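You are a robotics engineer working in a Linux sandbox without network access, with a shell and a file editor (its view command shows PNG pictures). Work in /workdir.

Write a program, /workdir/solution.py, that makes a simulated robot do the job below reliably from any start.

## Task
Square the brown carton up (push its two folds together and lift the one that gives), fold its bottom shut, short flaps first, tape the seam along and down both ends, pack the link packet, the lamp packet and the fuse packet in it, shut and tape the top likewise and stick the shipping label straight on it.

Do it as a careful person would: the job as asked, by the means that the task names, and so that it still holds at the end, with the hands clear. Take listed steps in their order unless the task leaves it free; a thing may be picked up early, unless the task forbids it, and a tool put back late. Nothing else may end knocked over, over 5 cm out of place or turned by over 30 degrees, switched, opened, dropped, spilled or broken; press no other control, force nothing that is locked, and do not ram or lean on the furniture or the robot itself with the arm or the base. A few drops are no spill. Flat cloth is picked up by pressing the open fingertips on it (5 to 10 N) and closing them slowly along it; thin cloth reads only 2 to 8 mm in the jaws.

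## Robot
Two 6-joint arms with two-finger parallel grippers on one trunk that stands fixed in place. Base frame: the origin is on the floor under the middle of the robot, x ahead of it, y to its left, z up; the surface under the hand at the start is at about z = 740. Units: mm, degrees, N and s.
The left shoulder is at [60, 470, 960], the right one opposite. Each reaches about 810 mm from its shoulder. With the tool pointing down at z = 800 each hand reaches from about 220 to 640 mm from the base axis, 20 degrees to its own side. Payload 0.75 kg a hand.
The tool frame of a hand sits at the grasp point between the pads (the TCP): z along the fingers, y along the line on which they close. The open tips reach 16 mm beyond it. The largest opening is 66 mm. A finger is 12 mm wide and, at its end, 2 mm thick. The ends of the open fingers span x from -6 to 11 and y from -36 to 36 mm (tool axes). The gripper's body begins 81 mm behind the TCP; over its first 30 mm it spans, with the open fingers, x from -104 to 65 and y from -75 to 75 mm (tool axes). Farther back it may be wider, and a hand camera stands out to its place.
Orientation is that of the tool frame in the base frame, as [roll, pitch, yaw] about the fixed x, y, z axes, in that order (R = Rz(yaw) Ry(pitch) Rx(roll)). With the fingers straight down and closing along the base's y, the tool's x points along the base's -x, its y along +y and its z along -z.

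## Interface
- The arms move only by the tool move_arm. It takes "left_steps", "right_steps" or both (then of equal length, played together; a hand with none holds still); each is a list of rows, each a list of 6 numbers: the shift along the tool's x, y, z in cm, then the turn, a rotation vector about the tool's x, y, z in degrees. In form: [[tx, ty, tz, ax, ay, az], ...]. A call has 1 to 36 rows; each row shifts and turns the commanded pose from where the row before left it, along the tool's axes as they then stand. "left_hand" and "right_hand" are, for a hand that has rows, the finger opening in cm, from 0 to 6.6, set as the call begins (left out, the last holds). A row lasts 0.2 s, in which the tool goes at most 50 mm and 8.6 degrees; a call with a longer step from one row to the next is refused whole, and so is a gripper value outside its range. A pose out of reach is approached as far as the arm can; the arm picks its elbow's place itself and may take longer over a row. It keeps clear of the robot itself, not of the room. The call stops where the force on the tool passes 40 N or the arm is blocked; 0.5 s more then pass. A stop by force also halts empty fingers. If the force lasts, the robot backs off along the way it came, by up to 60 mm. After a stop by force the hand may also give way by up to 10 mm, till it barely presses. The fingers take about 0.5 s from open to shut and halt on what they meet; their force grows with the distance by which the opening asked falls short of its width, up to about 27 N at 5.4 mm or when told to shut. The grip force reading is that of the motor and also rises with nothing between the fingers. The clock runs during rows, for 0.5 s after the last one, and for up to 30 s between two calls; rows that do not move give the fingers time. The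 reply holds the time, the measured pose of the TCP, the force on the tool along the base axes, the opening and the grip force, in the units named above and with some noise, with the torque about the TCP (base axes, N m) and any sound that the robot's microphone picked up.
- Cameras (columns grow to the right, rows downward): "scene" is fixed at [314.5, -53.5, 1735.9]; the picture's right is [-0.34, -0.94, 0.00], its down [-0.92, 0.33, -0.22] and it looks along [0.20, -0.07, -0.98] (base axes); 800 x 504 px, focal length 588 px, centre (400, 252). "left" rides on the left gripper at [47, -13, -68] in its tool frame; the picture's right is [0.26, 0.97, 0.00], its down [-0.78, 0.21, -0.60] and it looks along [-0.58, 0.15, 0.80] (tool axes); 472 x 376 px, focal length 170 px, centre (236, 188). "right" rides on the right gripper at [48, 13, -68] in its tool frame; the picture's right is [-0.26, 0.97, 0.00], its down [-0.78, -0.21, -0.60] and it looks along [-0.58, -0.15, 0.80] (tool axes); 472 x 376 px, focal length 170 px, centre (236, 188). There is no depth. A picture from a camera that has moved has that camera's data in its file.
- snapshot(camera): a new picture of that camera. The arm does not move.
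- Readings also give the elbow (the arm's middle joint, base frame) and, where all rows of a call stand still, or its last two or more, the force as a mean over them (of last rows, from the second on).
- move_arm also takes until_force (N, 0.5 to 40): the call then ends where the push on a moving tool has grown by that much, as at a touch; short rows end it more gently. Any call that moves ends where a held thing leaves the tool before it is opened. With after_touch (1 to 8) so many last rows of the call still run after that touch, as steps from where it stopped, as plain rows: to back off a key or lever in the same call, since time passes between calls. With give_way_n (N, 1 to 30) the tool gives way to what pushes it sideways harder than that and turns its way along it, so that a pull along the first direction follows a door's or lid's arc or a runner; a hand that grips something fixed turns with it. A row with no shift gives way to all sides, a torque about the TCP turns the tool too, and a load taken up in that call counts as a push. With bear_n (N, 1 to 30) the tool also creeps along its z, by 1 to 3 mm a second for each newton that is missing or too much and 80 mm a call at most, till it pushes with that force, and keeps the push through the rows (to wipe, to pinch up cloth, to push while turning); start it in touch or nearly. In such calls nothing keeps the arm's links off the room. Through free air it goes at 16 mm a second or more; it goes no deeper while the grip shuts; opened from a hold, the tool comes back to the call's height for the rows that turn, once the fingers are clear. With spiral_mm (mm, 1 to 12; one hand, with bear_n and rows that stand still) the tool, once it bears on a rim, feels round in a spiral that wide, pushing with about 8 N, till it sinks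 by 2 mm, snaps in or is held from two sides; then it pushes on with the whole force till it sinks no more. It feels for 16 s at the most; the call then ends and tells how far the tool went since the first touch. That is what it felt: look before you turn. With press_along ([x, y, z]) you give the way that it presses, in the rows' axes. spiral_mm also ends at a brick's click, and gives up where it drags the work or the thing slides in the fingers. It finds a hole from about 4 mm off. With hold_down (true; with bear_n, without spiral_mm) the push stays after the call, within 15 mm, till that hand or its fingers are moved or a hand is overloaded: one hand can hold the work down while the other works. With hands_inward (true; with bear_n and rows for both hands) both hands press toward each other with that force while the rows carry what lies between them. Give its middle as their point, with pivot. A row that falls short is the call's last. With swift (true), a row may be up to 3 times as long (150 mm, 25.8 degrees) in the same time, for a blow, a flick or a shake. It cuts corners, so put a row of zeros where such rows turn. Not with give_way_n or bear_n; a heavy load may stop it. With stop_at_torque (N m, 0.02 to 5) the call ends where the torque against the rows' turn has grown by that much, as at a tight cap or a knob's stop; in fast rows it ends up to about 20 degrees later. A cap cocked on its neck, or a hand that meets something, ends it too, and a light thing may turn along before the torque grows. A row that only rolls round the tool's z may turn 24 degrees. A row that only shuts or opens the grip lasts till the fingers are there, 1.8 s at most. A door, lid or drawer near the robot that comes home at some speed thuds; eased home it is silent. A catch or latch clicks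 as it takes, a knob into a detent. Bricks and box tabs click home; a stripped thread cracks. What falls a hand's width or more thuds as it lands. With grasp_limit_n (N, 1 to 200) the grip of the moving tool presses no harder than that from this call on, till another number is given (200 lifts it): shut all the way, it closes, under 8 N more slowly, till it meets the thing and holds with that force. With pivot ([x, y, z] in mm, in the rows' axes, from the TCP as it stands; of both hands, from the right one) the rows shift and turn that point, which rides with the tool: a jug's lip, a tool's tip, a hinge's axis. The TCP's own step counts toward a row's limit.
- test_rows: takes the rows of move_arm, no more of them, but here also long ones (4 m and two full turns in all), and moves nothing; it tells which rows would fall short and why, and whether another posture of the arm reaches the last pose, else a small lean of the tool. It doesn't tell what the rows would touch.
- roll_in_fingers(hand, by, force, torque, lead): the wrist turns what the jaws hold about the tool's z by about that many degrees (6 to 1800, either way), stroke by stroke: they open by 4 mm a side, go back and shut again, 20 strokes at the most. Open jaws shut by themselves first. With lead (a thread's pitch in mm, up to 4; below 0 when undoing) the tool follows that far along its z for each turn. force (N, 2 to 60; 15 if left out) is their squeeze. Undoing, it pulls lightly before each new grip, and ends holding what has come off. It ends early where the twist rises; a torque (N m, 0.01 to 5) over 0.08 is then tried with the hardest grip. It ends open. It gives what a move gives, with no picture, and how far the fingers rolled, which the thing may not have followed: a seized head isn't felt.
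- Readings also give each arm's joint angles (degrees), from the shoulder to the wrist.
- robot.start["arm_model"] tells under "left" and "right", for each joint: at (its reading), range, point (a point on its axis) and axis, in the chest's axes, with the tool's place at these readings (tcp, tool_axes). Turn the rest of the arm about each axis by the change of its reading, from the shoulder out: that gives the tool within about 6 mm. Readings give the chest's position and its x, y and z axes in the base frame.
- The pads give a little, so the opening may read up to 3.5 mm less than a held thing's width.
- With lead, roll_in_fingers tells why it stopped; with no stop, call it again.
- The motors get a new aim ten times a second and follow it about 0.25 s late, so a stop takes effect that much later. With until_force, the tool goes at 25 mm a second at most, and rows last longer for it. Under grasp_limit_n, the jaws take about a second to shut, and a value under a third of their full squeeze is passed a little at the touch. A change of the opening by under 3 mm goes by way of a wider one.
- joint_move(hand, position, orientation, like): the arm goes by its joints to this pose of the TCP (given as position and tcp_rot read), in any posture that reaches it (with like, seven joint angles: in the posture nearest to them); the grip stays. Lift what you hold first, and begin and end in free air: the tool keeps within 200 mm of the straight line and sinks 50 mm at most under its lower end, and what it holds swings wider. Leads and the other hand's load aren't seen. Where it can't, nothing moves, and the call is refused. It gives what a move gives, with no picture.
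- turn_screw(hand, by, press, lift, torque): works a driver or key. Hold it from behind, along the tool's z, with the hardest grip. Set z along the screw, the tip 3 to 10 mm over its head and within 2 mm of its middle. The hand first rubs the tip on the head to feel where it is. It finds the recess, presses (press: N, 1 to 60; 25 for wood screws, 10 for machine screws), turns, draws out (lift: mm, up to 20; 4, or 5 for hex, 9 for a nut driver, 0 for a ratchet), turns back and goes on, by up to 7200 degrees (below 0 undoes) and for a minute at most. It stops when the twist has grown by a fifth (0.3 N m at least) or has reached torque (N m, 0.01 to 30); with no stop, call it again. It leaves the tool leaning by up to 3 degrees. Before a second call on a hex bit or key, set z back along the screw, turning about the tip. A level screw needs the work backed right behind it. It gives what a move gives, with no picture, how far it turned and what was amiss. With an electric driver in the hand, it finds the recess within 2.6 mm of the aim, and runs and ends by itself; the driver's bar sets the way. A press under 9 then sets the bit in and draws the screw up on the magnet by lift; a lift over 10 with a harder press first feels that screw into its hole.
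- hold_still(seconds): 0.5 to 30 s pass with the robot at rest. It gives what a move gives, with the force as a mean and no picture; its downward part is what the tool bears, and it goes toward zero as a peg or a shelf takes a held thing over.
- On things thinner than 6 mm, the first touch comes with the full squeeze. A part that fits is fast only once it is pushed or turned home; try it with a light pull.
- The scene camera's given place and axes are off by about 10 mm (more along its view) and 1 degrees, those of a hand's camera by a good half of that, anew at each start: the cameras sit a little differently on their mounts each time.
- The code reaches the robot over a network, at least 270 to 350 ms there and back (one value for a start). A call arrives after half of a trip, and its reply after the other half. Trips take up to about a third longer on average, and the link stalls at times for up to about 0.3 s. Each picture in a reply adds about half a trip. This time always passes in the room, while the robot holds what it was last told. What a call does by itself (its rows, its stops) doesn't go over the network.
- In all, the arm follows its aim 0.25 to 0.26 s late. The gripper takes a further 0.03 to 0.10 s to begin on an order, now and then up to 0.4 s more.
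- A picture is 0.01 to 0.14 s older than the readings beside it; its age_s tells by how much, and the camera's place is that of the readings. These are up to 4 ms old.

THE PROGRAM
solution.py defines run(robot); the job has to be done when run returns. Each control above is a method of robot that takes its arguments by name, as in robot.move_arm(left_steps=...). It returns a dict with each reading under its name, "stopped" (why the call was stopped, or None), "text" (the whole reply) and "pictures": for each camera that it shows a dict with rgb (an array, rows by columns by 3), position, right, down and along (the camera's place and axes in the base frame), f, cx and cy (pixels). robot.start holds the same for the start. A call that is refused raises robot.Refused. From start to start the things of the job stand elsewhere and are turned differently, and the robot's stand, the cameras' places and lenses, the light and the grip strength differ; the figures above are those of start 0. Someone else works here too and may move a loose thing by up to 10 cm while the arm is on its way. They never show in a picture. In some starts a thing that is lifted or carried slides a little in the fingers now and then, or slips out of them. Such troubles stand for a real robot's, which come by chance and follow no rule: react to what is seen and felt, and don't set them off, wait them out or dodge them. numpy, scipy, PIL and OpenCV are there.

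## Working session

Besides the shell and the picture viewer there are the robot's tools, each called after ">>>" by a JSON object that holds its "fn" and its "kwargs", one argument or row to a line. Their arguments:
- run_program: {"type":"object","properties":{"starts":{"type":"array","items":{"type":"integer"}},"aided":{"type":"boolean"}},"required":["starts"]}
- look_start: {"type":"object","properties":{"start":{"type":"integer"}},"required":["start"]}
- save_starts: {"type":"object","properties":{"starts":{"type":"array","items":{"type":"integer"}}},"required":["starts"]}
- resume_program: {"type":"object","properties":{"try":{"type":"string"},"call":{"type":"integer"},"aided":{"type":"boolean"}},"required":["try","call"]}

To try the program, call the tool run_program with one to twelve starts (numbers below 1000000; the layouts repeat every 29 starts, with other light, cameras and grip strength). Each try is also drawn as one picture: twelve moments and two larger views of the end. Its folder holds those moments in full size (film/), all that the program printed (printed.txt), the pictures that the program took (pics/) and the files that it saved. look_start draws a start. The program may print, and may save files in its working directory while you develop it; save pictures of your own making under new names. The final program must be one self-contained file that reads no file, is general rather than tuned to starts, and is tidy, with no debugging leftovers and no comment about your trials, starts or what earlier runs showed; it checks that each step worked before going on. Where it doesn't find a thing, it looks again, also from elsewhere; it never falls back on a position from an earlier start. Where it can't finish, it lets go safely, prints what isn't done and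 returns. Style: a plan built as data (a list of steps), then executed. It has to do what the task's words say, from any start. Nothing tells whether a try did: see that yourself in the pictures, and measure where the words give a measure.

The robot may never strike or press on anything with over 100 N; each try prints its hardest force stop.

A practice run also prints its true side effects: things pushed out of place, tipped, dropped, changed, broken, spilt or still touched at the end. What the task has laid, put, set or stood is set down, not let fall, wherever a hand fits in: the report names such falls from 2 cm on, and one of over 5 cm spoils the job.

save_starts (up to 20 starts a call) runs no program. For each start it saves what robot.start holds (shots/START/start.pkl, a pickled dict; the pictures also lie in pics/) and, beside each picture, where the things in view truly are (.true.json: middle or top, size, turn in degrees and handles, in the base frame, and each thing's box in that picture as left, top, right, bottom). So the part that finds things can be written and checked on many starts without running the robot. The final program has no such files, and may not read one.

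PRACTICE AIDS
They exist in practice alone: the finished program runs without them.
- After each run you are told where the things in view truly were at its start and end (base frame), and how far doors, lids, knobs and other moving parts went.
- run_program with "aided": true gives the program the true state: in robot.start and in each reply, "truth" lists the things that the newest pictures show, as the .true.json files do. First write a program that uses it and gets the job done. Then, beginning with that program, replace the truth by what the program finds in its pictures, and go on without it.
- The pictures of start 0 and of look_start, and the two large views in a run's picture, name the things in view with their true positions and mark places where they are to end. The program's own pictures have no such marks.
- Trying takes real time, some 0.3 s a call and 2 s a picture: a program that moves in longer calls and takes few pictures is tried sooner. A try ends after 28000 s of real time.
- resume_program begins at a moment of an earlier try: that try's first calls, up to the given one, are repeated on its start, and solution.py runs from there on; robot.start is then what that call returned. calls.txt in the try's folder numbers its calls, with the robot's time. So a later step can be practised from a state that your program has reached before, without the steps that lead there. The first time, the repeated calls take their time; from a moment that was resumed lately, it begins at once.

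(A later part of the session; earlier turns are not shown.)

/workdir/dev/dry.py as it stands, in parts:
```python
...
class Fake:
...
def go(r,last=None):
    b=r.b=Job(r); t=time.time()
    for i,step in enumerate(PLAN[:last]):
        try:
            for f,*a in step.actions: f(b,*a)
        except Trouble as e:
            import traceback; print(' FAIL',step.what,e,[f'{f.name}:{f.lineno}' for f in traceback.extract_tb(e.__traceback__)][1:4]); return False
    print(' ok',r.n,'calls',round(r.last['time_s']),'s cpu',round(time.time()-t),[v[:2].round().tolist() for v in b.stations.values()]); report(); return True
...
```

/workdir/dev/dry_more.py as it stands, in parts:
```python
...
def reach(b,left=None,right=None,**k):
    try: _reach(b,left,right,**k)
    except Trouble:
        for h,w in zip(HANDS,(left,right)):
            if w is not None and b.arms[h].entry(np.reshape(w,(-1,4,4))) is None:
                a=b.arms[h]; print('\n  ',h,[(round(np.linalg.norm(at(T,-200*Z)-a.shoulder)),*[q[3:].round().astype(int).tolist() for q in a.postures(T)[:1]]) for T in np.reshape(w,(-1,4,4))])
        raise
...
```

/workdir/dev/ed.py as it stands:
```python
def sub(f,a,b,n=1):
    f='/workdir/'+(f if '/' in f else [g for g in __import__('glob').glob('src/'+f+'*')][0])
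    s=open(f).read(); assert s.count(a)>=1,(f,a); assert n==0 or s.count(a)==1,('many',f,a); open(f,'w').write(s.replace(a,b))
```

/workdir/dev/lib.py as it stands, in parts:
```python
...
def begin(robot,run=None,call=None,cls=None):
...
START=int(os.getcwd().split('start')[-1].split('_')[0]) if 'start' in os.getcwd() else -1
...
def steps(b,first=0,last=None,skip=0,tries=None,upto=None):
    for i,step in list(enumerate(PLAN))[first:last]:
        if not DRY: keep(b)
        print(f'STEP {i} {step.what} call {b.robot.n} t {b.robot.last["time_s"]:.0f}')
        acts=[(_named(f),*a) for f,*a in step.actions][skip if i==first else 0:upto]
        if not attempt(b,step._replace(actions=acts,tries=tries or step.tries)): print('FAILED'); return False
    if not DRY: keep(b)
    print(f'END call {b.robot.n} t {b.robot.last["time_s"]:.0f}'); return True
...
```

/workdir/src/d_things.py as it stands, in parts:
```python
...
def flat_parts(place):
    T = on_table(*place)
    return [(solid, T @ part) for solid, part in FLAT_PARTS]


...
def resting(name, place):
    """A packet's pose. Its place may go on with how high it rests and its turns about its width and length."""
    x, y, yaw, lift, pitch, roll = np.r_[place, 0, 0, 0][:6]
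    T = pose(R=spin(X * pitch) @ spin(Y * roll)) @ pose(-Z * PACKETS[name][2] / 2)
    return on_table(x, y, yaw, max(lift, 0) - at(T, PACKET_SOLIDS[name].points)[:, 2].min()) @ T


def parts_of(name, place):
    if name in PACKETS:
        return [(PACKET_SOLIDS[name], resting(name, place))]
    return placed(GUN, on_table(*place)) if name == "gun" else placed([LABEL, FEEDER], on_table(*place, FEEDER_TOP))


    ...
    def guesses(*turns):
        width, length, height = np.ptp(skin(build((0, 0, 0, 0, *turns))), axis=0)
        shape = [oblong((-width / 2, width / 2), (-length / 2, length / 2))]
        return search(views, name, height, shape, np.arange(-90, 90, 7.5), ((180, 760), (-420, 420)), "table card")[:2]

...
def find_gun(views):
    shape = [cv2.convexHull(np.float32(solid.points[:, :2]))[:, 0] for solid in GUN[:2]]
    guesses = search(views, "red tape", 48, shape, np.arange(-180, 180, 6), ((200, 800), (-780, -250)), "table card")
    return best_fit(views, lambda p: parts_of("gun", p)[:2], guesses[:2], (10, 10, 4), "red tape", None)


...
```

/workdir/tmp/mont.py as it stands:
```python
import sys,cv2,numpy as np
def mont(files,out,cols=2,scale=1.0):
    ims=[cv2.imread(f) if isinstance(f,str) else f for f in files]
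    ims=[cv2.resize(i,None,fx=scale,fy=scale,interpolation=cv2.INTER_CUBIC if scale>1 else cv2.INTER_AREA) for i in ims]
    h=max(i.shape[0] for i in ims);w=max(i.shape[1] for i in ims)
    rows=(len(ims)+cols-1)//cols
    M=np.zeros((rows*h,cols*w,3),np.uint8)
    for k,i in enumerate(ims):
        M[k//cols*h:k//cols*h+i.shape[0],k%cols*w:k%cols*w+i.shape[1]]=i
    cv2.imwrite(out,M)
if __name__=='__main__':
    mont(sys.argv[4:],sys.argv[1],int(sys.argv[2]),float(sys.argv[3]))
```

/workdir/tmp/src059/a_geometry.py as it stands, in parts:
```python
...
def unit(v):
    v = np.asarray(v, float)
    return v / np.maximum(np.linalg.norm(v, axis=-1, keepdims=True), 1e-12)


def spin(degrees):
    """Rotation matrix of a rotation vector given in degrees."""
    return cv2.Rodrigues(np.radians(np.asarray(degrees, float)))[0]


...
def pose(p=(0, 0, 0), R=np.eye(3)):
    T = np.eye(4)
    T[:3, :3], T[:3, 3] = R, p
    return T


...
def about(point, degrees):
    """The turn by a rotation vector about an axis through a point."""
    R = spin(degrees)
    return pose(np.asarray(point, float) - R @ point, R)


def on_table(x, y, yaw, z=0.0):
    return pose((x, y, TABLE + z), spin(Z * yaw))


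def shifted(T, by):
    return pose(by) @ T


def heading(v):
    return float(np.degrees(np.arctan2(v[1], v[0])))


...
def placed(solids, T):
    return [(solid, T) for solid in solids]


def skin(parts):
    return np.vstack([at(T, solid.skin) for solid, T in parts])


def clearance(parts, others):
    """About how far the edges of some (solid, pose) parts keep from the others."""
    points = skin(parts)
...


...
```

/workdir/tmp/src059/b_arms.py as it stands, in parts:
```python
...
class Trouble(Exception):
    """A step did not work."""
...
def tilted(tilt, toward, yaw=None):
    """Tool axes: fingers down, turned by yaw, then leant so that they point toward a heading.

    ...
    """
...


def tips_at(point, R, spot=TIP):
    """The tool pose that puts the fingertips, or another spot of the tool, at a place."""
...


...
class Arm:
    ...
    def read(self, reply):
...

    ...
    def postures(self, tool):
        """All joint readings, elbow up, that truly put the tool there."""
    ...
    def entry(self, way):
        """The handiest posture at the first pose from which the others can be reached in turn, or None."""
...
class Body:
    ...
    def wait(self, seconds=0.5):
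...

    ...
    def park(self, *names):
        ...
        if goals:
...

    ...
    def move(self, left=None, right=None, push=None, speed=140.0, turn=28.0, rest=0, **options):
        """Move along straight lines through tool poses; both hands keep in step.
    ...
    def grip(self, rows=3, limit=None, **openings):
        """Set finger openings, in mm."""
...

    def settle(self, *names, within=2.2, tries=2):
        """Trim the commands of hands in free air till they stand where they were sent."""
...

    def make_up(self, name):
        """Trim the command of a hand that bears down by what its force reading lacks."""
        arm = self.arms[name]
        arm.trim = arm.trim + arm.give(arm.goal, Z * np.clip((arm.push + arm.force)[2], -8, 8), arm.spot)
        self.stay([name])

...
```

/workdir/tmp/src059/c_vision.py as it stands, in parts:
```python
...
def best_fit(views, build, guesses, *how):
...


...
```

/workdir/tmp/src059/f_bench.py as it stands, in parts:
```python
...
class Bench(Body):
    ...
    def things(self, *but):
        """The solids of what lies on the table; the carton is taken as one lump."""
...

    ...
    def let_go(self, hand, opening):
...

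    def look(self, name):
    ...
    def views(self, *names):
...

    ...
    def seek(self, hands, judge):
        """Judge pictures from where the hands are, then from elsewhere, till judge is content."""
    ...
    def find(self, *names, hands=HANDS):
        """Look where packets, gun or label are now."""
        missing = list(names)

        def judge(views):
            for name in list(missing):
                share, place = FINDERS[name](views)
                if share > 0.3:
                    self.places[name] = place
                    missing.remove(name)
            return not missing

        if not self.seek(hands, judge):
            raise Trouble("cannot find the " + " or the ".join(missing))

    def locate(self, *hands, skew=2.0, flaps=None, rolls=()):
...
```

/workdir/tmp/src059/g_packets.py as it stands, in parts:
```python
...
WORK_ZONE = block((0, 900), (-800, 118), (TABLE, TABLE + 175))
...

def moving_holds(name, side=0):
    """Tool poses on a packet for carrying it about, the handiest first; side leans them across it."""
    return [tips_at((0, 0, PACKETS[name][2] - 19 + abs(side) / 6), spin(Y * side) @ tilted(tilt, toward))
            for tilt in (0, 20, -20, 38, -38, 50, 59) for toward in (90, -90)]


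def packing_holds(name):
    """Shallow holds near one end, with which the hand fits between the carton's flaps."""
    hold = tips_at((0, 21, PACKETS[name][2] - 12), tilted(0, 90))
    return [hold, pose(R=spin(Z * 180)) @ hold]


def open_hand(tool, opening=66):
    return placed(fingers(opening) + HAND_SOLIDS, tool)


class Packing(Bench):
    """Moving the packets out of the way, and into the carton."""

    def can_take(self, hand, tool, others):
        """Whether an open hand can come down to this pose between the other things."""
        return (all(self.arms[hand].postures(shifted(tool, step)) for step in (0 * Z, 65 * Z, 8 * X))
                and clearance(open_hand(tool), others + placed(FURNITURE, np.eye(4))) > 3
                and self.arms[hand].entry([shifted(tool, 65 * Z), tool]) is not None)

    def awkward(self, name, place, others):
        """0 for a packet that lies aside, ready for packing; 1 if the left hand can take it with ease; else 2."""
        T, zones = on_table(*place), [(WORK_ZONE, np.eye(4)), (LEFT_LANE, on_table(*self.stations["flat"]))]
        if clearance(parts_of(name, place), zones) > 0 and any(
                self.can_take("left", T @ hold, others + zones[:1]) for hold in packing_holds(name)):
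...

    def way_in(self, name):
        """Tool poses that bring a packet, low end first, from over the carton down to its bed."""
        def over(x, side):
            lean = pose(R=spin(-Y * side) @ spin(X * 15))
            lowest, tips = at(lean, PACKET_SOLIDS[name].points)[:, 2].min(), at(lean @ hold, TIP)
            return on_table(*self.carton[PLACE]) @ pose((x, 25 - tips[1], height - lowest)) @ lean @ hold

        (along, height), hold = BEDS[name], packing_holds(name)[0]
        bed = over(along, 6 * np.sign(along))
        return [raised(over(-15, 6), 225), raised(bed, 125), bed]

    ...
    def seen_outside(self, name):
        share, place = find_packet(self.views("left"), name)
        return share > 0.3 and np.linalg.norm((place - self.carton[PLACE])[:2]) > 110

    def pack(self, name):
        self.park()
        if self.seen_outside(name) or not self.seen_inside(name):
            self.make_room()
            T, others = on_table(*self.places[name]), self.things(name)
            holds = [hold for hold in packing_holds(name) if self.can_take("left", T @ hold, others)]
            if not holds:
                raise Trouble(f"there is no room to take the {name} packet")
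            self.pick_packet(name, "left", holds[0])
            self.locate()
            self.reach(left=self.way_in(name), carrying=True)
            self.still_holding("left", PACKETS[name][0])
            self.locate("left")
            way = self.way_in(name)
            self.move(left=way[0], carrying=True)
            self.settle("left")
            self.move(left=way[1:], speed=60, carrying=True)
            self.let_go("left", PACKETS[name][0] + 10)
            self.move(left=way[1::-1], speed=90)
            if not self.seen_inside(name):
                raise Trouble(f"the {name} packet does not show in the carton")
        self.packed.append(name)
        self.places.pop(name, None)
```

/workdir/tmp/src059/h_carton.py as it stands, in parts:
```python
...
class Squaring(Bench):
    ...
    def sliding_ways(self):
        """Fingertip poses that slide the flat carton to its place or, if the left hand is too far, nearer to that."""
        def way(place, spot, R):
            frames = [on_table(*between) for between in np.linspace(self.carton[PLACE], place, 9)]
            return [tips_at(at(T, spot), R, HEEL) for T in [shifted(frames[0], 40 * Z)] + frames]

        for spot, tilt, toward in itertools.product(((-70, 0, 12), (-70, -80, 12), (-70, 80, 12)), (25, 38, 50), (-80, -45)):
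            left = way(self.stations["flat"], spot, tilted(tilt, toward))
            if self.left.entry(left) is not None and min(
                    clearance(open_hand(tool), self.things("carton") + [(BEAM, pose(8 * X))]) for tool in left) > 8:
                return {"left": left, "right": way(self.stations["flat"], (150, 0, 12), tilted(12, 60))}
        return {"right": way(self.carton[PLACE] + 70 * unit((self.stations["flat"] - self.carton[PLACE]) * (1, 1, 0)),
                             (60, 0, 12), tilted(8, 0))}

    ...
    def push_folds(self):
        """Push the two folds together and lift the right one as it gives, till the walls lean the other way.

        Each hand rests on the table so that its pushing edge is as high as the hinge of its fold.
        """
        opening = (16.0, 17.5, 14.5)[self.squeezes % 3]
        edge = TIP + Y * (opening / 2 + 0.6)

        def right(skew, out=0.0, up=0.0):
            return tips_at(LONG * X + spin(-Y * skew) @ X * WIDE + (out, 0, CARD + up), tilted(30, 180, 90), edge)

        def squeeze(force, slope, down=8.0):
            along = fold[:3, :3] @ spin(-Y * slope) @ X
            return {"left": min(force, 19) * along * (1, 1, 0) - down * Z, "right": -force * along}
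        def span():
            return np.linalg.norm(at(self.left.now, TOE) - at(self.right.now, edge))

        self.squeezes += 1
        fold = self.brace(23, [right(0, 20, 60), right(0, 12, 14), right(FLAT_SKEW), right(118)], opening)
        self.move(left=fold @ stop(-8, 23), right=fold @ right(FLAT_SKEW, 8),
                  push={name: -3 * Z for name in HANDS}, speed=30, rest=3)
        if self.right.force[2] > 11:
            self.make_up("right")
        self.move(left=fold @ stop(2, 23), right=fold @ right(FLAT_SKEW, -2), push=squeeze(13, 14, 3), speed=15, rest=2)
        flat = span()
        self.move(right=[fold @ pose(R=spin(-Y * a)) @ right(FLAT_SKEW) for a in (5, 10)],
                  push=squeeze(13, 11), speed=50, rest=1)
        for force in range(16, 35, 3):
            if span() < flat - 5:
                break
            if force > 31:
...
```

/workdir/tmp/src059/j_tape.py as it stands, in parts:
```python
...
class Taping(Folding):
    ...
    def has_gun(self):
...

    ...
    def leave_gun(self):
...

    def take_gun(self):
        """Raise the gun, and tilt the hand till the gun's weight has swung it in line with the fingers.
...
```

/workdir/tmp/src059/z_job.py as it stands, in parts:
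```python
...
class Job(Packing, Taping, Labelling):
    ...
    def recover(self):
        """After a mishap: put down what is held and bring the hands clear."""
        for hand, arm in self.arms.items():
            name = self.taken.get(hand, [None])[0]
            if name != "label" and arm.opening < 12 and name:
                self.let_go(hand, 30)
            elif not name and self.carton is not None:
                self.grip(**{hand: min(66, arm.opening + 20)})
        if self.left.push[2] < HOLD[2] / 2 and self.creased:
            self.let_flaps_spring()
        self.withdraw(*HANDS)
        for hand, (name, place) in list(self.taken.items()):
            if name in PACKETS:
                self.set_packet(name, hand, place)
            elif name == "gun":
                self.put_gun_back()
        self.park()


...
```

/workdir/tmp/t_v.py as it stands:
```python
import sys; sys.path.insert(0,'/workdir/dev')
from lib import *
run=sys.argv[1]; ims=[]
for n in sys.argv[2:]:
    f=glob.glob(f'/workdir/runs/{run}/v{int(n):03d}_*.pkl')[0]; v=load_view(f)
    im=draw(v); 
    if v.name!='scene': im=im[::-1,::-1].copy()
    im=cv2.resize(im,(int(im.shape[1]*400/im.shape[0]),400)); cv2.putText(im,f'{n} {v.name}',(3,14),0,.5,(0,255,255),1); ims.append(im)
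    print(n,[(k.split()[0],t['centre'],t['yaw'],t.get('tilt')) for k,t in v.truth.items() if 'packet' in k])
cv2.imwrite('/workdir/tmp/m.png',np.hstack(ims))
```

```bash
cd /workdir; cat > tmp/e2.py <<'E'
import sys; sys.path.insert(0,'dev')
from ed import sub
s=open('src/g_packets.py').read(); a=s.index('def moving_holds'); b=s.index('def packing_holds')
s=s[:a]+'''def moving_holds(name, side=0):
    """Tool poses on a packet for carrying it about, the handiest first; side leans them across it."""
    return [tips_at((0, 0, PACKETS[name][2] - 19 + abs(side) / 6), spin(Y * side) @ tilted(tilt, toward))
            for tilt in (0, 20, -20, 38, -38, 50, 59) for toward in (90, -90)]


def half_turns(name):
    """The turns that leave a packet's shape as it is."""
    return [about(Z * PACKETS[name][2] / 2, axis * 180) for axis in (0 * Z, X, Y, Z)]


def takings(name, T, side):
    """Ways to take a packet however it rests: its pose, the hold, and the roll with which it is then set down.

    One that lies on its side is let go leaning so far that it tips flat.
    """
    width, length, height = PACKETS[name]
    upward = np.argmax(abs(T[2, :3]))
    if upward == 2:
        return [(T, hold, 0) for hold in moving_holds(name, side)]
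    if upward == 1:
        holds = [(tips_at((0, length / 2 - 35, height / 2 - 2), tilted(tilt, -90)), 0) for tilt in (45, 55, 35)]
    else:
        holds = [(tips_at((width / 2 - 16, 0, height / 2), spin(Y * 90) @ tilted(tilt, toward)), -42)
                 for tilt in (0, 25, -25) for toward in (90, -90)]
    return [(T @ turn, *hold) for hold in holds for turn in half_turns(name) if (T @ turn)[2, upward] > 0]


'''+s[b:]
a=s.index('    def can_take'); b=s.index('    def way_in')
s=s[:a]+'''    def can_take(self, hand, tool, others, opening=66):
        """Whether an open hand can come down to this pose between the other things."""
        furniture = placed(FURNITURE, np.eye(4)) + [(BEAM, pose(10 * X))]
        return (all(self.arms[hand].postures(shifted(tool, step)) for step in (0 * Z, 65 * Z, 8 * X))
                and clearance(open_hand(tool, opening), others + furniture) > 3
                and self.arms[hand].entry([shifted(tool, 65 * Z), tool]) is not None)

    def awkward(self, name, place, others):
        """0 for a packet that lies aside, ready for packing; 1 if the left hand can take it with ease; else 2."""
        if len(place) > 3:
            return 2
        T, zones = on_table(*place), [(WORK_ZONE, np.eye(4)), (LEFT_LANE, on_table(*self.stations["flat"]))]
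        if clearance(parts_of(name, place), zones) > 0 and any(
                self.can_take("left", T @ hold, others + zones[:1]) for hold in packing_holds(name)):
            return 0
        return 1 if any(self.can_take("left", T @ hold, others) for hold in moving_holds(name)[:6]) else 2

    def free_places(self, name, others, wanted, margin):
        """Places with room for a packet and fingers, no more awkward than wanted even if it is set down a little off.

        Those at the left come first, from the robot outward, and by margin farther from the table's edges.
        """
        lanes = [*range(50 + margin, 49, -10), *range(60 + margin, 420, 20)]
        for gap_wanted, across, turn, along in itertools.product((22, 17), lanes, (0, 90), range(22 + margin, 330, 8)):
            T = self.table @ pose((along + turn / 4, turn / 5 - across, 0), spin(Z * turn))
            place = np.r_[T[:2, 3], heading(T[:, 0])]
            if (clearance(parts_of(name, place), others) > gap_wanted
                    and all(self.awkward(name, place - off * Y, others) <= wanted for off in {0, margin / 4})):
                yield place

    def edge_margin(self):
        """The widest margin with which all packets still find a place aside."""
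        for margin in (40, 30, 20, 10):
            others = self.things("carton", *PACKETS)
            for name in PACKETS:
                place = next(self.free_places(name, others, 0, margin + 10), None)
                if place is None:
                    break
                others += parts_of(name, place)
            else:
                return margin
        return 0

    def next_shift(self, levels):
        """A packet, hand, pose, hold and new place with which the table gets tidier or, failing that, the row closer."""
        margin = self.edge_margin()
        names = sorted(levels, key=lambda name: len(self.places[name]), reverse=True)
        for closing, side, wanted, name in itertools.product((False, True), (0, 14, -14), (0, 1), names):
            others, T = self.things(name), resting(name, self.places[name])
            if (levels[name] + wanted if closing else levels[name] <= wanted) or self.is_covered(name):
                continue
            ways = [(hand, start, hold, roll) for start, hold, roll in takings(name, T, side)
                    for hand in HANDS[:1 + wanted] if self.can_take(hand, start @ hold, others)][:4]
            for place in self.free_places(name, others, wanted, 0 if closing else margin) if ways else ():
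                if closing and place[0] > T[0, 3] - 12:
                    continue
                for (hand, start, hold, roll), turn in itertools.product(ways, (0, 180)):
                    there = np.r_[place + turn * Z, 1, 0, roll]
                    if self.can_take(hand, resting(name, there) @ hold, others, 50 if roll else 66):
                        return name, hand, start, hold, there
        raise Trouble("there is no way to move the packets aside")

    def is_covered(self, name):
        """Whether a packet that has tumbled rests on this one."""
        return any(len(place) > len(self.places[name])
                   and clearance(parts_of(other, place), parts_of(name, self.places[name])) < 6
                   for other, place in self.places.items())

    def make_room(self):
        """Lay the packets that are still loose at the left, out of the carton's way."""
        loose, shifts = [name for name in PACKETS if name not in self.packed], True
        for _ in range(14):
            self.park()
            if shifts:
                self.find(*loose)
            levels = {name: self.awkward(name, self.places[name], self.things(name, "carton")) for name in loose}
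            if not any(levels.values()):
                return
            name, hand, start, hold, there = self.next_shift(levels)
            if shifts := self.pick_packet(name, hand, start, hold):
                self.set_packet(name, hand, there)
        raise Trouble("the packets are still in the way")

    def pick_packet(self, name, hand, thought, hold):
        """Lift a packet, if a closer look shows it in about the pose that was thought; gives whether it did."""
        arm, tool = self.arms[hand], thought @ hold
        self.reach(**{hand: [shifted(tool, 65 * Z), tool], hand + "_hand": 6.6})
        self.find(name, hands=(hand,))
        start = min(resting(name, self.places[name]) @ half_turns(name), key=lambda T: gap(T, thought)[1])
        if np.hypot(*gap(start, thought)) > 15:
            return False
        tool = start @ hold
        if gap(arm.aimed, tool)[0] > 80:
            self.reach(**{hand: [shifted(tool, 65 * Z), tool]})
        self.move(**{hand: shifted(tool, 28 * Z)})
        self.settle(hand)
        self.move(**{hand: tool}, speed=60)
        self.grip(6, 18, **{hand: 0})
        if abs(arm.opening + 1.5 - abs(hold[:3, 1]).round() @ PACKETS[name]) > 5:
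            raise Trouble(f"the {name} packet is not in the fingers")
        arm.held, self.taken[hand] = [(PACKET_SOLIDS[name], inv(hold))], (name, self.places.pop(name))
        self.move(**{hand: shifted(tool, 65 * Z)}, speed=90, carrying=True)
        self.still_holding(hand)
        return True

    def has_packet(self, hand):
        arm = self.arms[hand]
        return abs(arm.opening - abs(arm.held[0][1][1, :3]).round() @ PACKETS[self.taken[hand][0]]) < 8

    def still_holding(self, hand):
        if not self.has_packet(hand):
            raise Trouble(f"the {self.taken[hand][0]} packet has slipped out of the fingers")

    def set_packet(self, name, hand, place):
        arm = self.arms[hand]
        tool = min(resting(name, place) @ half_turns(name) @ inv(arm.held[0][1]),
                   key=lambda T: (T[2, 2] > -0.3, not self.can_take(hand, T, self.things(), 50)))
        away = [tool @ pose(-22 * Z), shifted(tool, 65 * Z)]
        self.reach(**{hand: [away[1], tool]}, carrying=True)
        self.still_holding(hand)
        self.move(**{hand: tool}, speed=70, carrying=True)
        self.let_go(hand, arm.opening + 13)
        self.places[name] = place
        self.move(**{hand: away[not arm.postures(away[0]):]})

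'''+s[b:]
open('src/g_packets.py','w').write(s)
sub('g','''        return share > 0.3 and np.linalg.norm((place - self.carton[PLACE])[:2]) > 110''','''        return share > 0.5 and np.linalg.norm(place[:2] - self.carton[:2]) > 90''')
sub('g','''            self.pick_packet(name, "left", holds[0])
''','''            if not self.pick_packet(name, "left", T, holds[0]):
                raise Trouble(f"the {name} packet has moved")
''')
sub('g','self.still_holding("left", PACKETS[name][0])','self.still_holding("left")')
sub('z','''            if name != "label" and arm.opening < 12 and name:
                self.let_go(hand, 30)''','''            if name == "gun" and arm.opening < 12 or name in PACKETS and not self.has_packet(hand):
                self.let_go(hand, min(66, arm.opening + 30))''')
sub('z','''        """After a mishap: put down what is held and bring the hands clear."""
''','''        """After a mishap: put down what is held and bring the hands clear."""
        self.wait()
''')
sub('f','''        """Look where packets, gun or label are now."""
        missing = list(names)

        def judge(views):
            for name in list(missing):
                share, place = FINDERS[name](views)
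                if share > 0.3:
                    self.places[name] = place
                    missing.remove(name)
            return not missing

        if not self.seek(hands, judge):
            raise Trouble("cannot find the " + " or the ".join(missing))
''','''        """Look where packets, gun or label are now; what is only poorly seen is looked at from elsewhere too."""
        best = dict.fromkeys(names, 0.0)

        def judge(views):
            for name in [name for name in names if best[name] < 0.6]:
                share, place = FINDERS[name](views)
                if share > max(best[name], 0.4):
                    best[name], self.places[name] = share, place
            return min(best.values()) >= 0.6

        if not self.seek(hands, judge) and not all(best.values()):
            raise Trouble("cannot find the " + " or the ".join(name for name in names if not best[name]))
''')
sub('d','''    return best_fit(views, lambda p: parts_of("gun", p)[:2], guesses[:2], (10, 10, 4), "red tape", None)
''','''    share, place = best_fit(views, lambda p: parts_of("gun", p)[:2], guesses[:2], (10, 10, 4), "red tape", None)
    return 1.5 * share, place
''')
sub('h','''        for spot, tilt, toward in itertools.product(((-70, 0, 12), (-70, -80, 12), (-70, 80, 12)), (25, 38, 50), (-80, -45)):
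            left = way(self.stations["flat"], spot, tilted(tilt, toward))''','''        for x, y, tilt, toward in itertools.product((-70, -135), (0, -80, 80), (25, 38), (-80, -45)):
            left = way(self.stations["flat"], (x, y, 12), tilted(tilt, toward))''')
sub('h','''        return {"right": way(self.carton[PLACE] + 70 * unit((self.stations["flat"] - self.carton[PLACE]) * (1, 1, 0)),
                             (60, 0, 12), tilted(8, 0))}''','''        step = (self.stations["flat"] + 15 * Y - self.carton[PLACE]) * (1, 1, 0)
        return {"right": way(self.carton[PLACE] + step * min(1, 70 / np.linalg.norm(step)), (60, 0, 12), tilted(8, 0))}''')
sub('h','(16.0, 17.5, 14.5)[self.squeezes % 3]','(15.5, 14.5, 16.0, 13.5)[self.squeezes % 4]')
sub('h','self.make_up("right")','self.make_up("right", 3)')
sub('b','def make_up(self, name):','def make_up(self, name, most=8):')
sub('b','[2], -8, 8), arm.spot)','[2], -most, most), arm.spot)')
E
python tmp/e2.py; cat dev/dry.py; cat dev/dry_more.py | head -60; grep -n "still_holding\|taken" src/[h-z]*.py | cut -c1-160
```

```text
"""python dev/dry.py LAYOUTS... : run the plan on an ideal kinematic robot with ideal eyes"""
import sys,os
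sys.path.insert(0,'/workdir/dev')
import lib
from lib import *
lib.DRY=True
def layout(k):
    f=f'/workdir/ck/layout{k}.pkl'
    if not os.path.exists(f):
        s0=pickle.load(open(f'/workdir/shots/{k}/start.pkl','rb')); T={}
        for g in glob.glob(f'/workdir/shots/{k}/pics/*.true.json'): T.update({t['name'].replace('brown carton ',''):t for t in json.load(open(g))['things']})
        P=lambda n,a=0:np.r_[T[n]['centre'][:2],T[n]['yaw']+a]
        pl={n:P(n+' packet') for n in PACKETS}; pl['label']=P('shipping label',90); V=[View('scene',s0['pictures']['scene'])]
        pl['gun']=P('red tape gun') if 'red tape gun' in T else {1:np.r_[480,-470,10.],6:np.r_[464,-506,10.]}.get(k,find_gun(V)[1])
        c=true_state(T,flat_state(find_flat(V))); tb=search(V,"table",0,[oblong((0,400),(-800,0))],np.arange(-12,13,2),((100,700),(-560,560)),"grey")[0]
        pickle.dump((pl,c[:3],tb),open(f,'wb'))
    return pickle.load(open(f,'rb'))
class Fake:
    Refused=KeyError; truth={}
    def __init__(s,k): s.start=pickle.load(open(f'/workdir/shots/{k}/start.pkl','rb')); s.n=0; s.last={'time_s':0}; s.L=layout(k)
    def __getattr__(s,k):
        def f(**kw):
            s.n+=1; s.last['time_s']+=.9+.2*max([len(v) for n,v in kw.items() if n.endswith('_steps')]+[0])
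            for h in HANDS:
                if h+'_hand' in kw:
                    w=kw[h+'_hand']*10; a=s.b.arms[h]
                    for n,p in s.b.places.items():
                        if w==0 and clearance(placed(fingers(0),a.aimed),parts_of(n,p))<0: w={'gun':21.7,'label':0}.get(n) if n not in PACKETS else PACKETS[n][0]-1
                    a.opening=w
            return {}
        return f
def take(b,r):
    for a in b.arms.values(): a.q=a.goal.copy()
    if abs(b.right.push[1])>15: b.right.q=b.right.solve(shifted(b.right.now,12*Y),b.right.q)
def survey(b):
    pl,c,tb=b.robot.L; b.places={k:v.copy() for k,v in pl.items()}; b.carton=flat_state(c); b.table=on_table(*tb); b.scene=np.eye(4); b.park()
Body.take=take; Bench.find=lambda *a,**k:None; Bench.locate=lambda *a,**k:0.; PLAN[0].actions[0]=(survey,)
Job.seen_outside=lambda b,n:n in b.places; Job.seen_inside=lambda b,n:n not in b.places and not b.taken
_room=Body.room; _swing=Body.swing
def room(b,*a): r=_room(b,*a); b._r.append(r); return r
def swing(b,*a,**k):
    b._r=[]; _swing(b,*a,**k)
    if max(b._r)<0 or len(b._r)>16: print('   route',who(),len(b._r),round(max(b._r)))
Body.room=room; Body.swing=swing
_set=Job.set_packet
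def setp(b,n,h,p): print('  ',n,h[0],round(np.degrees(np.arccos(-b.arms[h].aimed[2,2].clip(-1,1)))),p.round(),end=''); _set(b,n,h,p)
Job.set_packet=setp
if os.path.exists('/workdir/dev/dry_more.py'): exec(open('/workdir/dev/dry_more.py').read())
def go(r,last=None):
    b=r.b=Job(r); t=time.time()
    for i,step in enumerate(PLAN[:last]):
        try:
            for f,*a in step.actions: f(b,*a)
        except Trouble as e:
            import traceback; print(' FAIL',step.what,e,[f'{f.name}:{f.lineno}' for f in traceback.extract_tb(e.__traceback__)][1:4]); return False
    print(' ok',r.n,'calls',round(r.last['time_s']),'s cpu',round(time.time()-t),[v[:2].round().tolist() for v in b.stations.values()]); report(); return True
if __name__=='__main__':
    for k in sys.argv[2:] or range(19):
        r=Fake(int(k)); print(k,r.L[2],end=''); go(r,int(sys.argv[1]))
_entry=Arm.entry; _reach=Body.reach
def reach(b,left=None,right=None,**k):
    try: _reach(b,left,right,**k)
    except Trouble:
        for h,w in zip(HANDS,(left,right)):
            if w is not None and b.arms[h].entry(np.reshape(w,(-1,4,4))) is None:
                a=b.arms[h]; print('\n  ',h,[(round(np.linalg.norm(at(T,-200*Z)-a.shoulder)),*[q[3:].round().astype(int).tolist() for q in a.postures(T)[:1]]) for T in np.reshape(w,(-1,4,4))])
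        raise
Body.reach=reach
_onward=Arm.onward
def onward(a,q,T,*m):
    try: return _onward(a,q,T,*m)
    except Trouble:
        if sys._getframe(1).f_code.co_name=='move': print('\n  from',q,a.postures(T),round(np.linalg.norm(at(T,-200*Z)-a.shoulder)))
        raise
Arm.onward=onward

def gg(b,*a):
    s=np.interp(b.carton[0],(355,420),(-3,8)); b.roller=pose(at(gun_in_hand((1,5,s,0)),(143,-51,29)),spin(Y*s)); b.right.held=placed(GUN,gun_in_hand((1,5,s,0))); return s
Job.gauge_gun=gg; Job.gauge_label=lambda b,s:(0,0,0,0); Bench.views=lambda *a:[0]; lib.tape_seen=lambda v,p,a:np.ones(3,bool); lib.fit=lambda *a:(1,(0,0,0))
_play=Body.play; WORST={}
def play(b,track,**k):
    f=sys._getframe(1)
    while f.f_code.co_name in('move','stay','grip','roll','settle'): f=f.f_back
    if f.f_code.co_name!='swing' and os.environ.get('V'):
        w=f'{f.f_code.co_name}:{f.f_lineno}'; n=len(next(iter(track.values())))
        for i in list(range(0,n,3))+[n-1]:
            Q={h:track[h][i][0] if h in track else a.goal for h,a in b.arms.items()}; P={h:a.parts(Q[h]) for h,a in b.arms.items()}
            vals={'arms':min(clearance(P['left'],P['right']),clearance(P['right'],P['left']))-15}
            for h in track:
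                a=b.arms[h]; vals[h[0]+'reach']=588-np.linalg.norm(a.frames(Q[h])[4][:3,3]-a.shoulder); vals[h[0]+'q5']=abs(Q[h][4])-10
                vals[h[0]+'things']=clearance(P[h][2:9],b.things('carton')+placed(FURNITURE,np.eye(4)))-3
                C=carton_model(b.carton)[1]
                if f.f_code.co_name in('pack','lay_label','peel_label','pick_packet','check_tape','lay_tape'): vals[h[0]+'carton']=min(clearance(P[h][2:9],C),clearance(C,P[h][2:9]))-3
            for key,v in vals.items():
                if v<0: WORST[w,key]=min(WORST.get((w,key),0),v)
    return _play(b,track,**k)
Body.play=play
def report():
    if WORST: print('    '+', '.join(f'{w} {k} {v:.0f}' for (w,k),v in WORST.items()))
    WORST.clear()
def fnd(b,*n,**k):
    if 'gun' in n and 'gun' not in b.places: b.places['gun']=b.gun_home.copy()
Bench.find=fnd
_order=Arm.order
def order(a,q):
    T=_order(a,q); d=np.linalg.norm(T[:3,3]-a.frames(q + (a.habits * a.traits()).sum(1) + a.bent + a.trim)[-1][:3,3])
    if d>.1: w=who(('order','play','move','stay','swing','follow','reach','roll')); WORST[w,'beam']=min(WORST.get((w,'beam'),0),-d)
    return T
Arm.order=order
src/j_tape.py:81:            lift, self.taken["right"] = way()[2:], ("gun", self.places.pop("gun"))
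src/j_tape.py:101:            return tips_at((535, self.taken["right"][1][1], TABLE + 300), tilted(tilt, 0))
src/k_label.py:72:        self.taken["left"] = ("label", skew)
src/k_label.py:79:        if "left" in self.taken and find_label(self.views())[0] > 0.3:
src/k_label.py:81:        if "left" not in self.taken:
src/k_label.py:83:        skew = self.taken["left"][1]
src/z_job.py:14:            name = self.taken.get(hand, [None])[0]
src/z_job.py:22:        for hand, (name, place) in list(self.taken.items()):
```

```bash
cd /workdir; cat > tmp/e3.py <<'E'
import sys; sys.path.insert(0,'dev')
from ed import sub
sub('g','''        self.places[name] = place
        self.move(**{hand: away''','''        self.places[name] = place[:3]
        self.move(**{hand: away''')
s=open('dev/dry.py').read()
s=s.replace("else PACKETS[n][0]-1","else abs((inv(resting(n,p))@a.aimed)[:3,1]).round()@PACKETS[n]-1")
s=s.replace("b.scene=np.eye(4); b.park()","b.scene=np.eye(4); b.park(); exec(os.environ.get('ODD',''))")
s=s.replace("p.round(),end=''","p[:3].round().astype(int).tolist(),end=''").replace("print(k,r.L[2],end='')","print(k,r.L[2][:2].astype(int),end='')").replace(",[v[:2].round().tolist() for v in b.stations.values()]","")
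open('dev/dry.py','w').write(s)
E
python tmp/e3.py; cat dev/savelayout.py; python dev/savelayout.py 059_start14 2>&1 | tail -1; (python dev/dry.py 3 0 1 2 3 4 5 6 7 8 9 > tmp/d1.txt 2>&1 & python dev/dry.py 3 10 11 12 13 14 15 16 17 18 > tmp/d2.txt 2>&1; wait); cat tmp/d1.txt tmp/d2.txt | sed -E 's/ +/ /g; s/, /,/g' | cut -c1-260
```

```text
import sys; sys.path.insert(0,'/workdir/dev')
from lib import *
for r in sys.argv[1:]:
    r=r.rstrip('/').split('/')[-1]; n=int([l for l in open(f'/workdir/runs/{r}/log.txt') if l.startswith('STEP 1 ')][0].split()[-3]); d=saved(r,n)
    pickle.dump((d['places'],d['carton'][:3],np.r_[d['table'][:2,3],heading(d['table'][:,0])]),open(f"/workdir/ck/layout{int(r.split('start')[1])%29}.pkl",'wb'))
0 [298 274] link l 0 [551,195,0] fuse l 0 [463,195,0] lamp r 50 [351,185,0] lamp l 0 [373,213,90] ok 70 calls 182 s cpu 18
1 [244 326] link l 20 [555,240,1] lamp l 20 [387,238,1] fuse l 0 [307,237,1] ok 60 calls 148 s cpu 2
2 [246 324] link l 20 [538,249,89] lamp l 0 [427,232,-1] ok 50 calls 121 s cpu 2
3 [343 250] lamp l 0 [543,188,-1] fuse l 0 [365,201,-1] link l 0 [471,199,-1] ok 60 calls 154 s cpu 35
4 [291 277] fuse l 0 [376,216,90] link r 38 [354,98,0] link l 20 [608,227,270] ok 60 calls 155 s cpu 8
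5 [200 277] lamp l 0 [254,227,-1] fuse r 38 [325,177,-1] fuse l 20 [334,227,-1] link r 14 [244,135,89] link l 0 [406,226,-1] ok 80 calls 206 s cpu 70
6 [244 324] link l 0 [498,233,0] fuse l 0 [570,233,0] ok 50 calls 128 s cpu 2
7 [292 272] link l 0 [474,192,0] lamp l 20 [554,182,180] fuse l 0 [377,210,90] ok 59 calls 146 s cpu 6
8 [296 276] link l 0 [443,215,90] lamp l 20 [548,197,0] link l 0 [389,245,90] link l 0 [341,244,90] fuse l 0 [460,197,0] ok 80 calls 198 s cpu 31
9 [244 324] lamp l 0 [593,281,90] ok 40 calls 110 s cpu 2
10 [240 324] link l 0 [516,251,90] link l 0 [262,274,0] lamp l 20 [486,233,0] ok 60 calls 152 s cpu 8
11 [299 274] link l 38 [494,212,90] lamp l 20 [614,212,90] fuse l 0 [374,212,90] ok 59 calls 145 s cpu 16
12 [195 272] link l 0 [360,221,90] lamp l 0 [465,183,0] fuse l 0 [257,223,0] ok 60 calls 149 s cpu 4
13 [200 273] link l 0 [470,192,0] lamp l 0 [356,221,90] fuse l 0 [262,213,0] ok 59 calls 148 s cpu 5
14 [297 278] link l 0 [566,198,0] lamp l 0 [350,228,0] fuse l 0 [454,198,0] ok 60 calls 153 s cpu 10
15 [295 271] link l 20 [475,191,0] fuse l 0 [370,209,90] lamp r 40 [347,121,0] lamp l 0 [570,208,90] ok 70 calls 184 s cpu 17
16 [245 325] link l 0 [435,235,0] lamp l 20 [307,235,0] fuse l 0 [507,235,0] ok 60 calls 154 s cpu 2
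17 [242 275] link l 20 [520,193,0] lamp l 0 [423,212,90] link l 0 [287,243,90] fuse l 0 [512,183,0] ok 70 calls 181 s cpu 14
18 [295 305] link l 0 [604,274,90] ok 40 calls 105 s cpu 2
```

```bash
cd /workdir; cat > tmp/e4.py <<'E'
import sys; sys.path.insert(0,'dev')
from ed import sub
s=open('src/g_packets.py').read(); a=s.index('    def awkward'); b=s.index('        names = sorted(levels')
s=s[:a]+'''    def is_aside(self, name, place, others):
        """Whether a packet lies out of the carton's way, ready for packing."""
        zones = [(WORK_ZONE, np.eye(4)), (LEFT_LANE, on_table(*self.stations["flat"]))]
        return clearance(parts_of(name, place), zones) > 0 and any(
            self.can_take("left", on_table(*place) @ hold, others + zones[:1]) for hold in packing_holds(name))

    def is_handy(self, name, place, others):
        return any(self.can_take("left", on_table(*place) @ hold, others) for hold in moving_holds(name)[:6])

    def awkward(self, name):
        """0 for a packet that lies aside; 1 if it lies flat where the left hand can take it with ease; else 2."""
        lie = name, self.places[name], self.things(name, "carton")
        return 2 if len(lie[1]) > 3 else 0 if self.is_aside(*lie) else 1 if self.is_handy(*lie) else 2

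    def free_places(self, name, others, suits, margin):
        """Places with room for a packet and fingers that suit it even if it is set down a little off.

        Those at the left come first, from the robot outward, and by margin farther from the table's edges.
        """
        lanes = [*range(50 + margin, 49, -10), *range(60 + margin, 420, 20)]
        for gap_wanted, across, turn, along in itertools.product((22, 17), lanes, (0, 90), range(22 + margin, 330, 8)):
            T = self.table @ pose((along + turn / 4, turn / 5 - across, 0), spin(Z * turn))
            place = np.r_[T[:2, 3], heading(T[:, 0])]
            if (clearance(parts_of(name, place), others) > gap_wanted
                    and all(suits(name, place - off * Y, others) for off in {0, margin / 4})):
                yield place

    def edge_margin(self, names):
        """The widest margin with which these packets all find a place aside."""
        for margin in (40, 30, 20, 10):
            others = self.things("carton", *names)
            for name in names:
                place = next(self.free_places(name, others, self.is_aside, margin), None)
                if place is None:
                    break
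                others += parts_of(name, place) + parts_of(name, place + 10 * X)
            else:
                return margin
        return 0

    def next_shift(self, levels):
        """A packet, hand, pose, hold and new place with which the table gets tidier or, failing that, the row closer."""
        margin, suits = self.edge_margin([name for name in levels if levels[name]]), (self.is_aside, self.is_handy)
'''+s[b:]
open('src/g_packets.py','w').write(s)
sub('g','self.free_places(name, others, wanted, 0 if closing else margin)','self.free_places(name, others, suits[wanted], 0 if closing else margin)')
sub('g','''levels = {name: self.awkward(name, self.places[name], self.things(name, "carton")) for name in loose}''','''levels = {name: self.awkward(name) for name in loose}''')
E
python tmp/e4.py; (python dev/dry.py 3 3 5 8 10 12 13 17 > tmp/d1.txt 2>&1 & (for o in "b.places['lamp']=np.r_[b.places['lamp'],0,0,90]" "b.places['link']=np.r_[b.places['link'],0,90,0]" "b.places['link']=np.r_[b.places['fuse']+(10,10,20),30,0,0]" "b.places['fuse']=np.r_[b.places['fuse'],0,0,-90]"; do ODD="$o" python dev/dry.py 2 1 7; done) > tmp/d2.txt 2>&1; wait); cat tmp/d1.txt tmp/d2.txt | sed -E 's/ +/ /g; s/, /,/g' | cut -c1-260
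```

```text
3 [343 250] lamp l 0 [549,198,-1] lamp l 0 [533,198,-1] fuse l 0 [365,201,-1] lamp l 0 [437,200,-1] link l 0 [517,189,-1] ok 80 calls 200 s cpu 22
5 [200 277] lamp l 0 [254,227,-1] fuse r 38 [325,177,-1] fuse l 20 [390,196,179] link r 14 [244,135,89] fuse l 0 [334,227,-1] link l 20 [406,196,179] ok 90 calls 229 s cpu 15
8 [296 276] link l 0 [445,215,90] lamp l 20 [554,207,0] fuse l 0 [338,226,0] ok 60 calls 154 s cpu 5
10 [240 324] link l 0 [516,251,90] lamp l 20 [292,254,0] ok 50 calls 128 s cpu 3
12 [195 272] link l 0 [360,221,90] lamp l 0 [465,183,0] fuse l 0 [257,223,0] ok 60 calls 149 s cpu 2
13 [200 273] link l 0 [470,192,0] lamp l 0 [352,221,90] fuse l 0 [262,213,0] ok 59 calls 148 s cpu 4
17 [242 275] link l 20 [520,193,0] lamp l 0 [423,212,90] fuse l 0 [294,215,0] ok 60 calls 153 s cpu 3
1 [244 326] lamp l 0 [387,238,1] link l 20 [467,239,1] fuse l 0 [307,237,1] ok 33 calls 76 s cpu 1
7 [292 272] lamp l 25 [474,182,180] link l 0 [554,192,0] fuse l 0 [377,210,90] ok 37 calls 84 s cpu 2
1 [244 326] link l 45 [555,240,1] lamp l 20 [387,238,1] fuse l 0 [307,237,1] ok 33 calls 77 s cpu 1
7 [292 272] lamp l 20 [474,182,0] fuse l 0 [554,182,0] link r 45 [344,192,180] link l 0 [367,210,90] ok 43 calls 107 s cpu 3
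1 [244 326] link l 0 [555,240,1] lamp l 20 [387,238,1] fuse l 0 [307,237,1] ok 33 calls 74 s cpu 1
7 [292 272] link l 0 [474,192,0] lamp l 20 [554,182,180] fuse l 0 [377,210,90] ok 33 calls 80 s cpu 2
1 [244 326] fuse l 0 [307,237,1] link l 20 [555,240,1] lamp l 20 [379,238,1] ok 33 calls 78 s cpu 1
7 [292 272] fuse l 0 [474,182,180] link l 0 [546,192,0] lamp l 20 [377,210,90] ok 33 calls 82 s cpu 2
```

```bash
cd /workdir; cat > tmp/e5.py <<'E'
import sys; sys.path.insert(0,'dev')
from ed import sub
sub('g','self.is_aside, margin), None)','self.is_aside, margin + 10), None)')
sub('g','others += parts_of(name, place) + parts_of(name, place + 10 * X)','others += parts_of(name, place)')
sub('j','''        """Lay the gun down head first where it was found, also if it has slipped out of the hand meanwhile."""''','''        """Lay the gun down head first where it was found, unless it slips out of the hand before."""''')
sub('j','''        self.reach(right=way)
        self.move(right=way, speed=80, rest=1)
        self.leave_gun()
''','''        try:
            if self.has_gun():
                self.reach(right=way, carrying=True)
                self.move(right=way, speed=80, rest=1, carrying=True)
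        except Trouble:
            self.wait()
            if self.has_gun():
                raise
        self.leave_gun()
''')
E
python tmp/e5.py; python dev/dry.py 20 3 5 | sed -E 's/ +/ /g; s/, /,/g' | cut -c1-260
cat > solution.py <<'E'
import sys; sys.path.insert(0,'/workdir/dev')
from lib import *
def odd_packets(b):
    steps(b,0,2)
    def put(name,hold,there):
        b.park(); b.find(*PACKETS); T=resting(name,b.places[name])
        T=[t for t in (T,T@half_turns(name)[3]) if b.can_take('left',t@hold,b.things(name))][0]
        b.pick_packet(name,'left',T,hold); b.set_packet(name,'left',np.array(there,float))
    for case in ([('lamp',moving_holds('lamp')[0],(400,60,90,45,0,80))],
                 [('link',tips_at((0,20,15),tilted(45,-90)),(400,40,0,1,90,0))],
                 [('link',moving_holds('link')[0],(380,40,20,1,0,0)),('fuse',moving_holds('fuse')[0],(418,50,100,40,0,0))],
                 [('fuse',packing_holds('fuse')[0],(420,40,30,150,40,0))],
                 [('link',packing_holds('link')[0],(400,-60,0,170,25,0))]):
        try:
            for c in case: put(*c)
        except (Trouble,IndexError) as e: print('setup',repr(e)); b.recover()
        steps(b,1,2,tries=2)
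def gun_drops(b):
    steps(b,0,2)
    for k in range(4):
        try:
            b.take_gun()
            if k%2: b.move(right=tips_at((480,-440,TABLE+300),tilted(22,0)))
            b.grip(right=40); b.wait(1); b.let_go('right',66); b.park(); b.views(*HANDS)
            for s in LOOKOUTS['right']: b.reach(right=pose(s[:3],tilted(*s[3:]))); b.look('right')
        except Trouble as e: print('gun',e); b.recover(); break
def run(robot):
    b=begin(robot)
    if START==30: odd_packets(b)
    elif START==38: gun_drops(b)
    else: steps(b)
E
cat > tmp/t_rand.py <<'E'
import sys; sys.path.insert(0,'/workdir/dev')
from dry import *
rng=np.random.default_rng(int(sys.argv[1])); t0=time.time()
while time.time()-t0<2400:
    k=int(rng.integers(19)); r=Fake(k); pl,c,tb=r.L; d=np.r_[rng.normal(0,5,2),0]
    pl={n:p+d for n,p in pl.items()}; c=c+d; tb=tb+d
    for _ in range(200):
        n=list(PACKETS)[rng.integers(3)]; p=pl[n]+np.r_[rng.uniform(-70,70,2),0]; P=parts_of(n,p)
        if clearance(P,[x for m in pl if m!=n for x in parts_of(m,pl[m])]+flat_parts(c))>12 and skin(P)[:,0].min()>tb[0] and skin(P)[:,1].max()<tb[1]: pl[n]=p; break
    r.L=(pl,c,tb); print(k,end=' ')
    if not go(r,3): pickle.dump((k,r.L),open(f'/workdir/tmp/bad_{k}_{int(time.time())%10000}.pkl','wb'))
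    sys.stdout.flush()
E
(nohup python tmp/t_rand.py 1 > tmp/r1.txt 2>&1 &)
```

```text
3 [343 250] lamp l 0 [549,198,-1] lamp l 0 [533,198,-1] fuse l 0 [365,201,-1] lamp l 0 [437,200,-1] link l 0 [517,189,-1] ok 314 calls 807 s cpu 28
5 [200 277] lamp l 0 [254,227,-1] fuse r 38 [325,177,-1] fuse l 20 [390,196,179] link r 14 [244,135,89] fuse l 0 [334,227,-1] link l 20 [406,196,179] ok 320 calls 827 s cpu 20
```

```bash
cd /workdir; pkill -f t_rand.py; cat > tmp/e6.py <<'E'
import sys; sys.path.insert(0,'dev')
from ed import sub
sub('g','''        margin, suits = self.edge_margin([name for name in levels if levels[name]]), (self.is_aside, self.is_handy)
''','''        widest, suits = self.edge_margin([name for name in levels if levels[name]]), (self.is_aside, self.is_handy)
''')
sub('g','''        for closing, side, wanted, name in itertools.product((False, True), (0, 14, -14), (0, 1), names):''','''        manners = dict.fromkeys([(widest, False), (0, False), (0, True)])
        for (margin, closing), side, wanted, name in itertools.product(manners, (0, 14, -14), (0, 1), names):''')
sub('g','suits[wanted], 0 if closing else margin)','suits[wanted], margin)')
E
python tmp/e6.py; grep -n "margin + 10\|parts_of(name, place)$" src/g_packets.py;  python dev/dry.py 3 3 5 | sed -E 's/ +/ /g; s/, /,/g' | cut -c1-260
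```

```text
93:                place = next(self.free_places(name, others, self.is_aside, margin + 10), None)
96:                others += parts_of(name, place)
3 [343 250] lamp l 0 [549,198,-1] lamp l 0 [533,198,-1] fuse l 0 [365,201,-1] lamp l 0 [437,200,-1] link l 0 [517,189,-1] ok 80 calls 200 s cpu 22
5 [200 277] lamp l 0 [254,227,-1] fuse r 38 [325,177,-1] fuse l 20 [390,196,179] link r 14 [244,135,89] fuse l 0 [334,227,-1] link l 20 [406,196,179] ok 90 calls 229 s cpu 14
```

```bash
cd /workdir; (nohup python tmp/t_rand.py 1 > tmp/r1.txt 2>&1 &)
```

```text
(no output)
```

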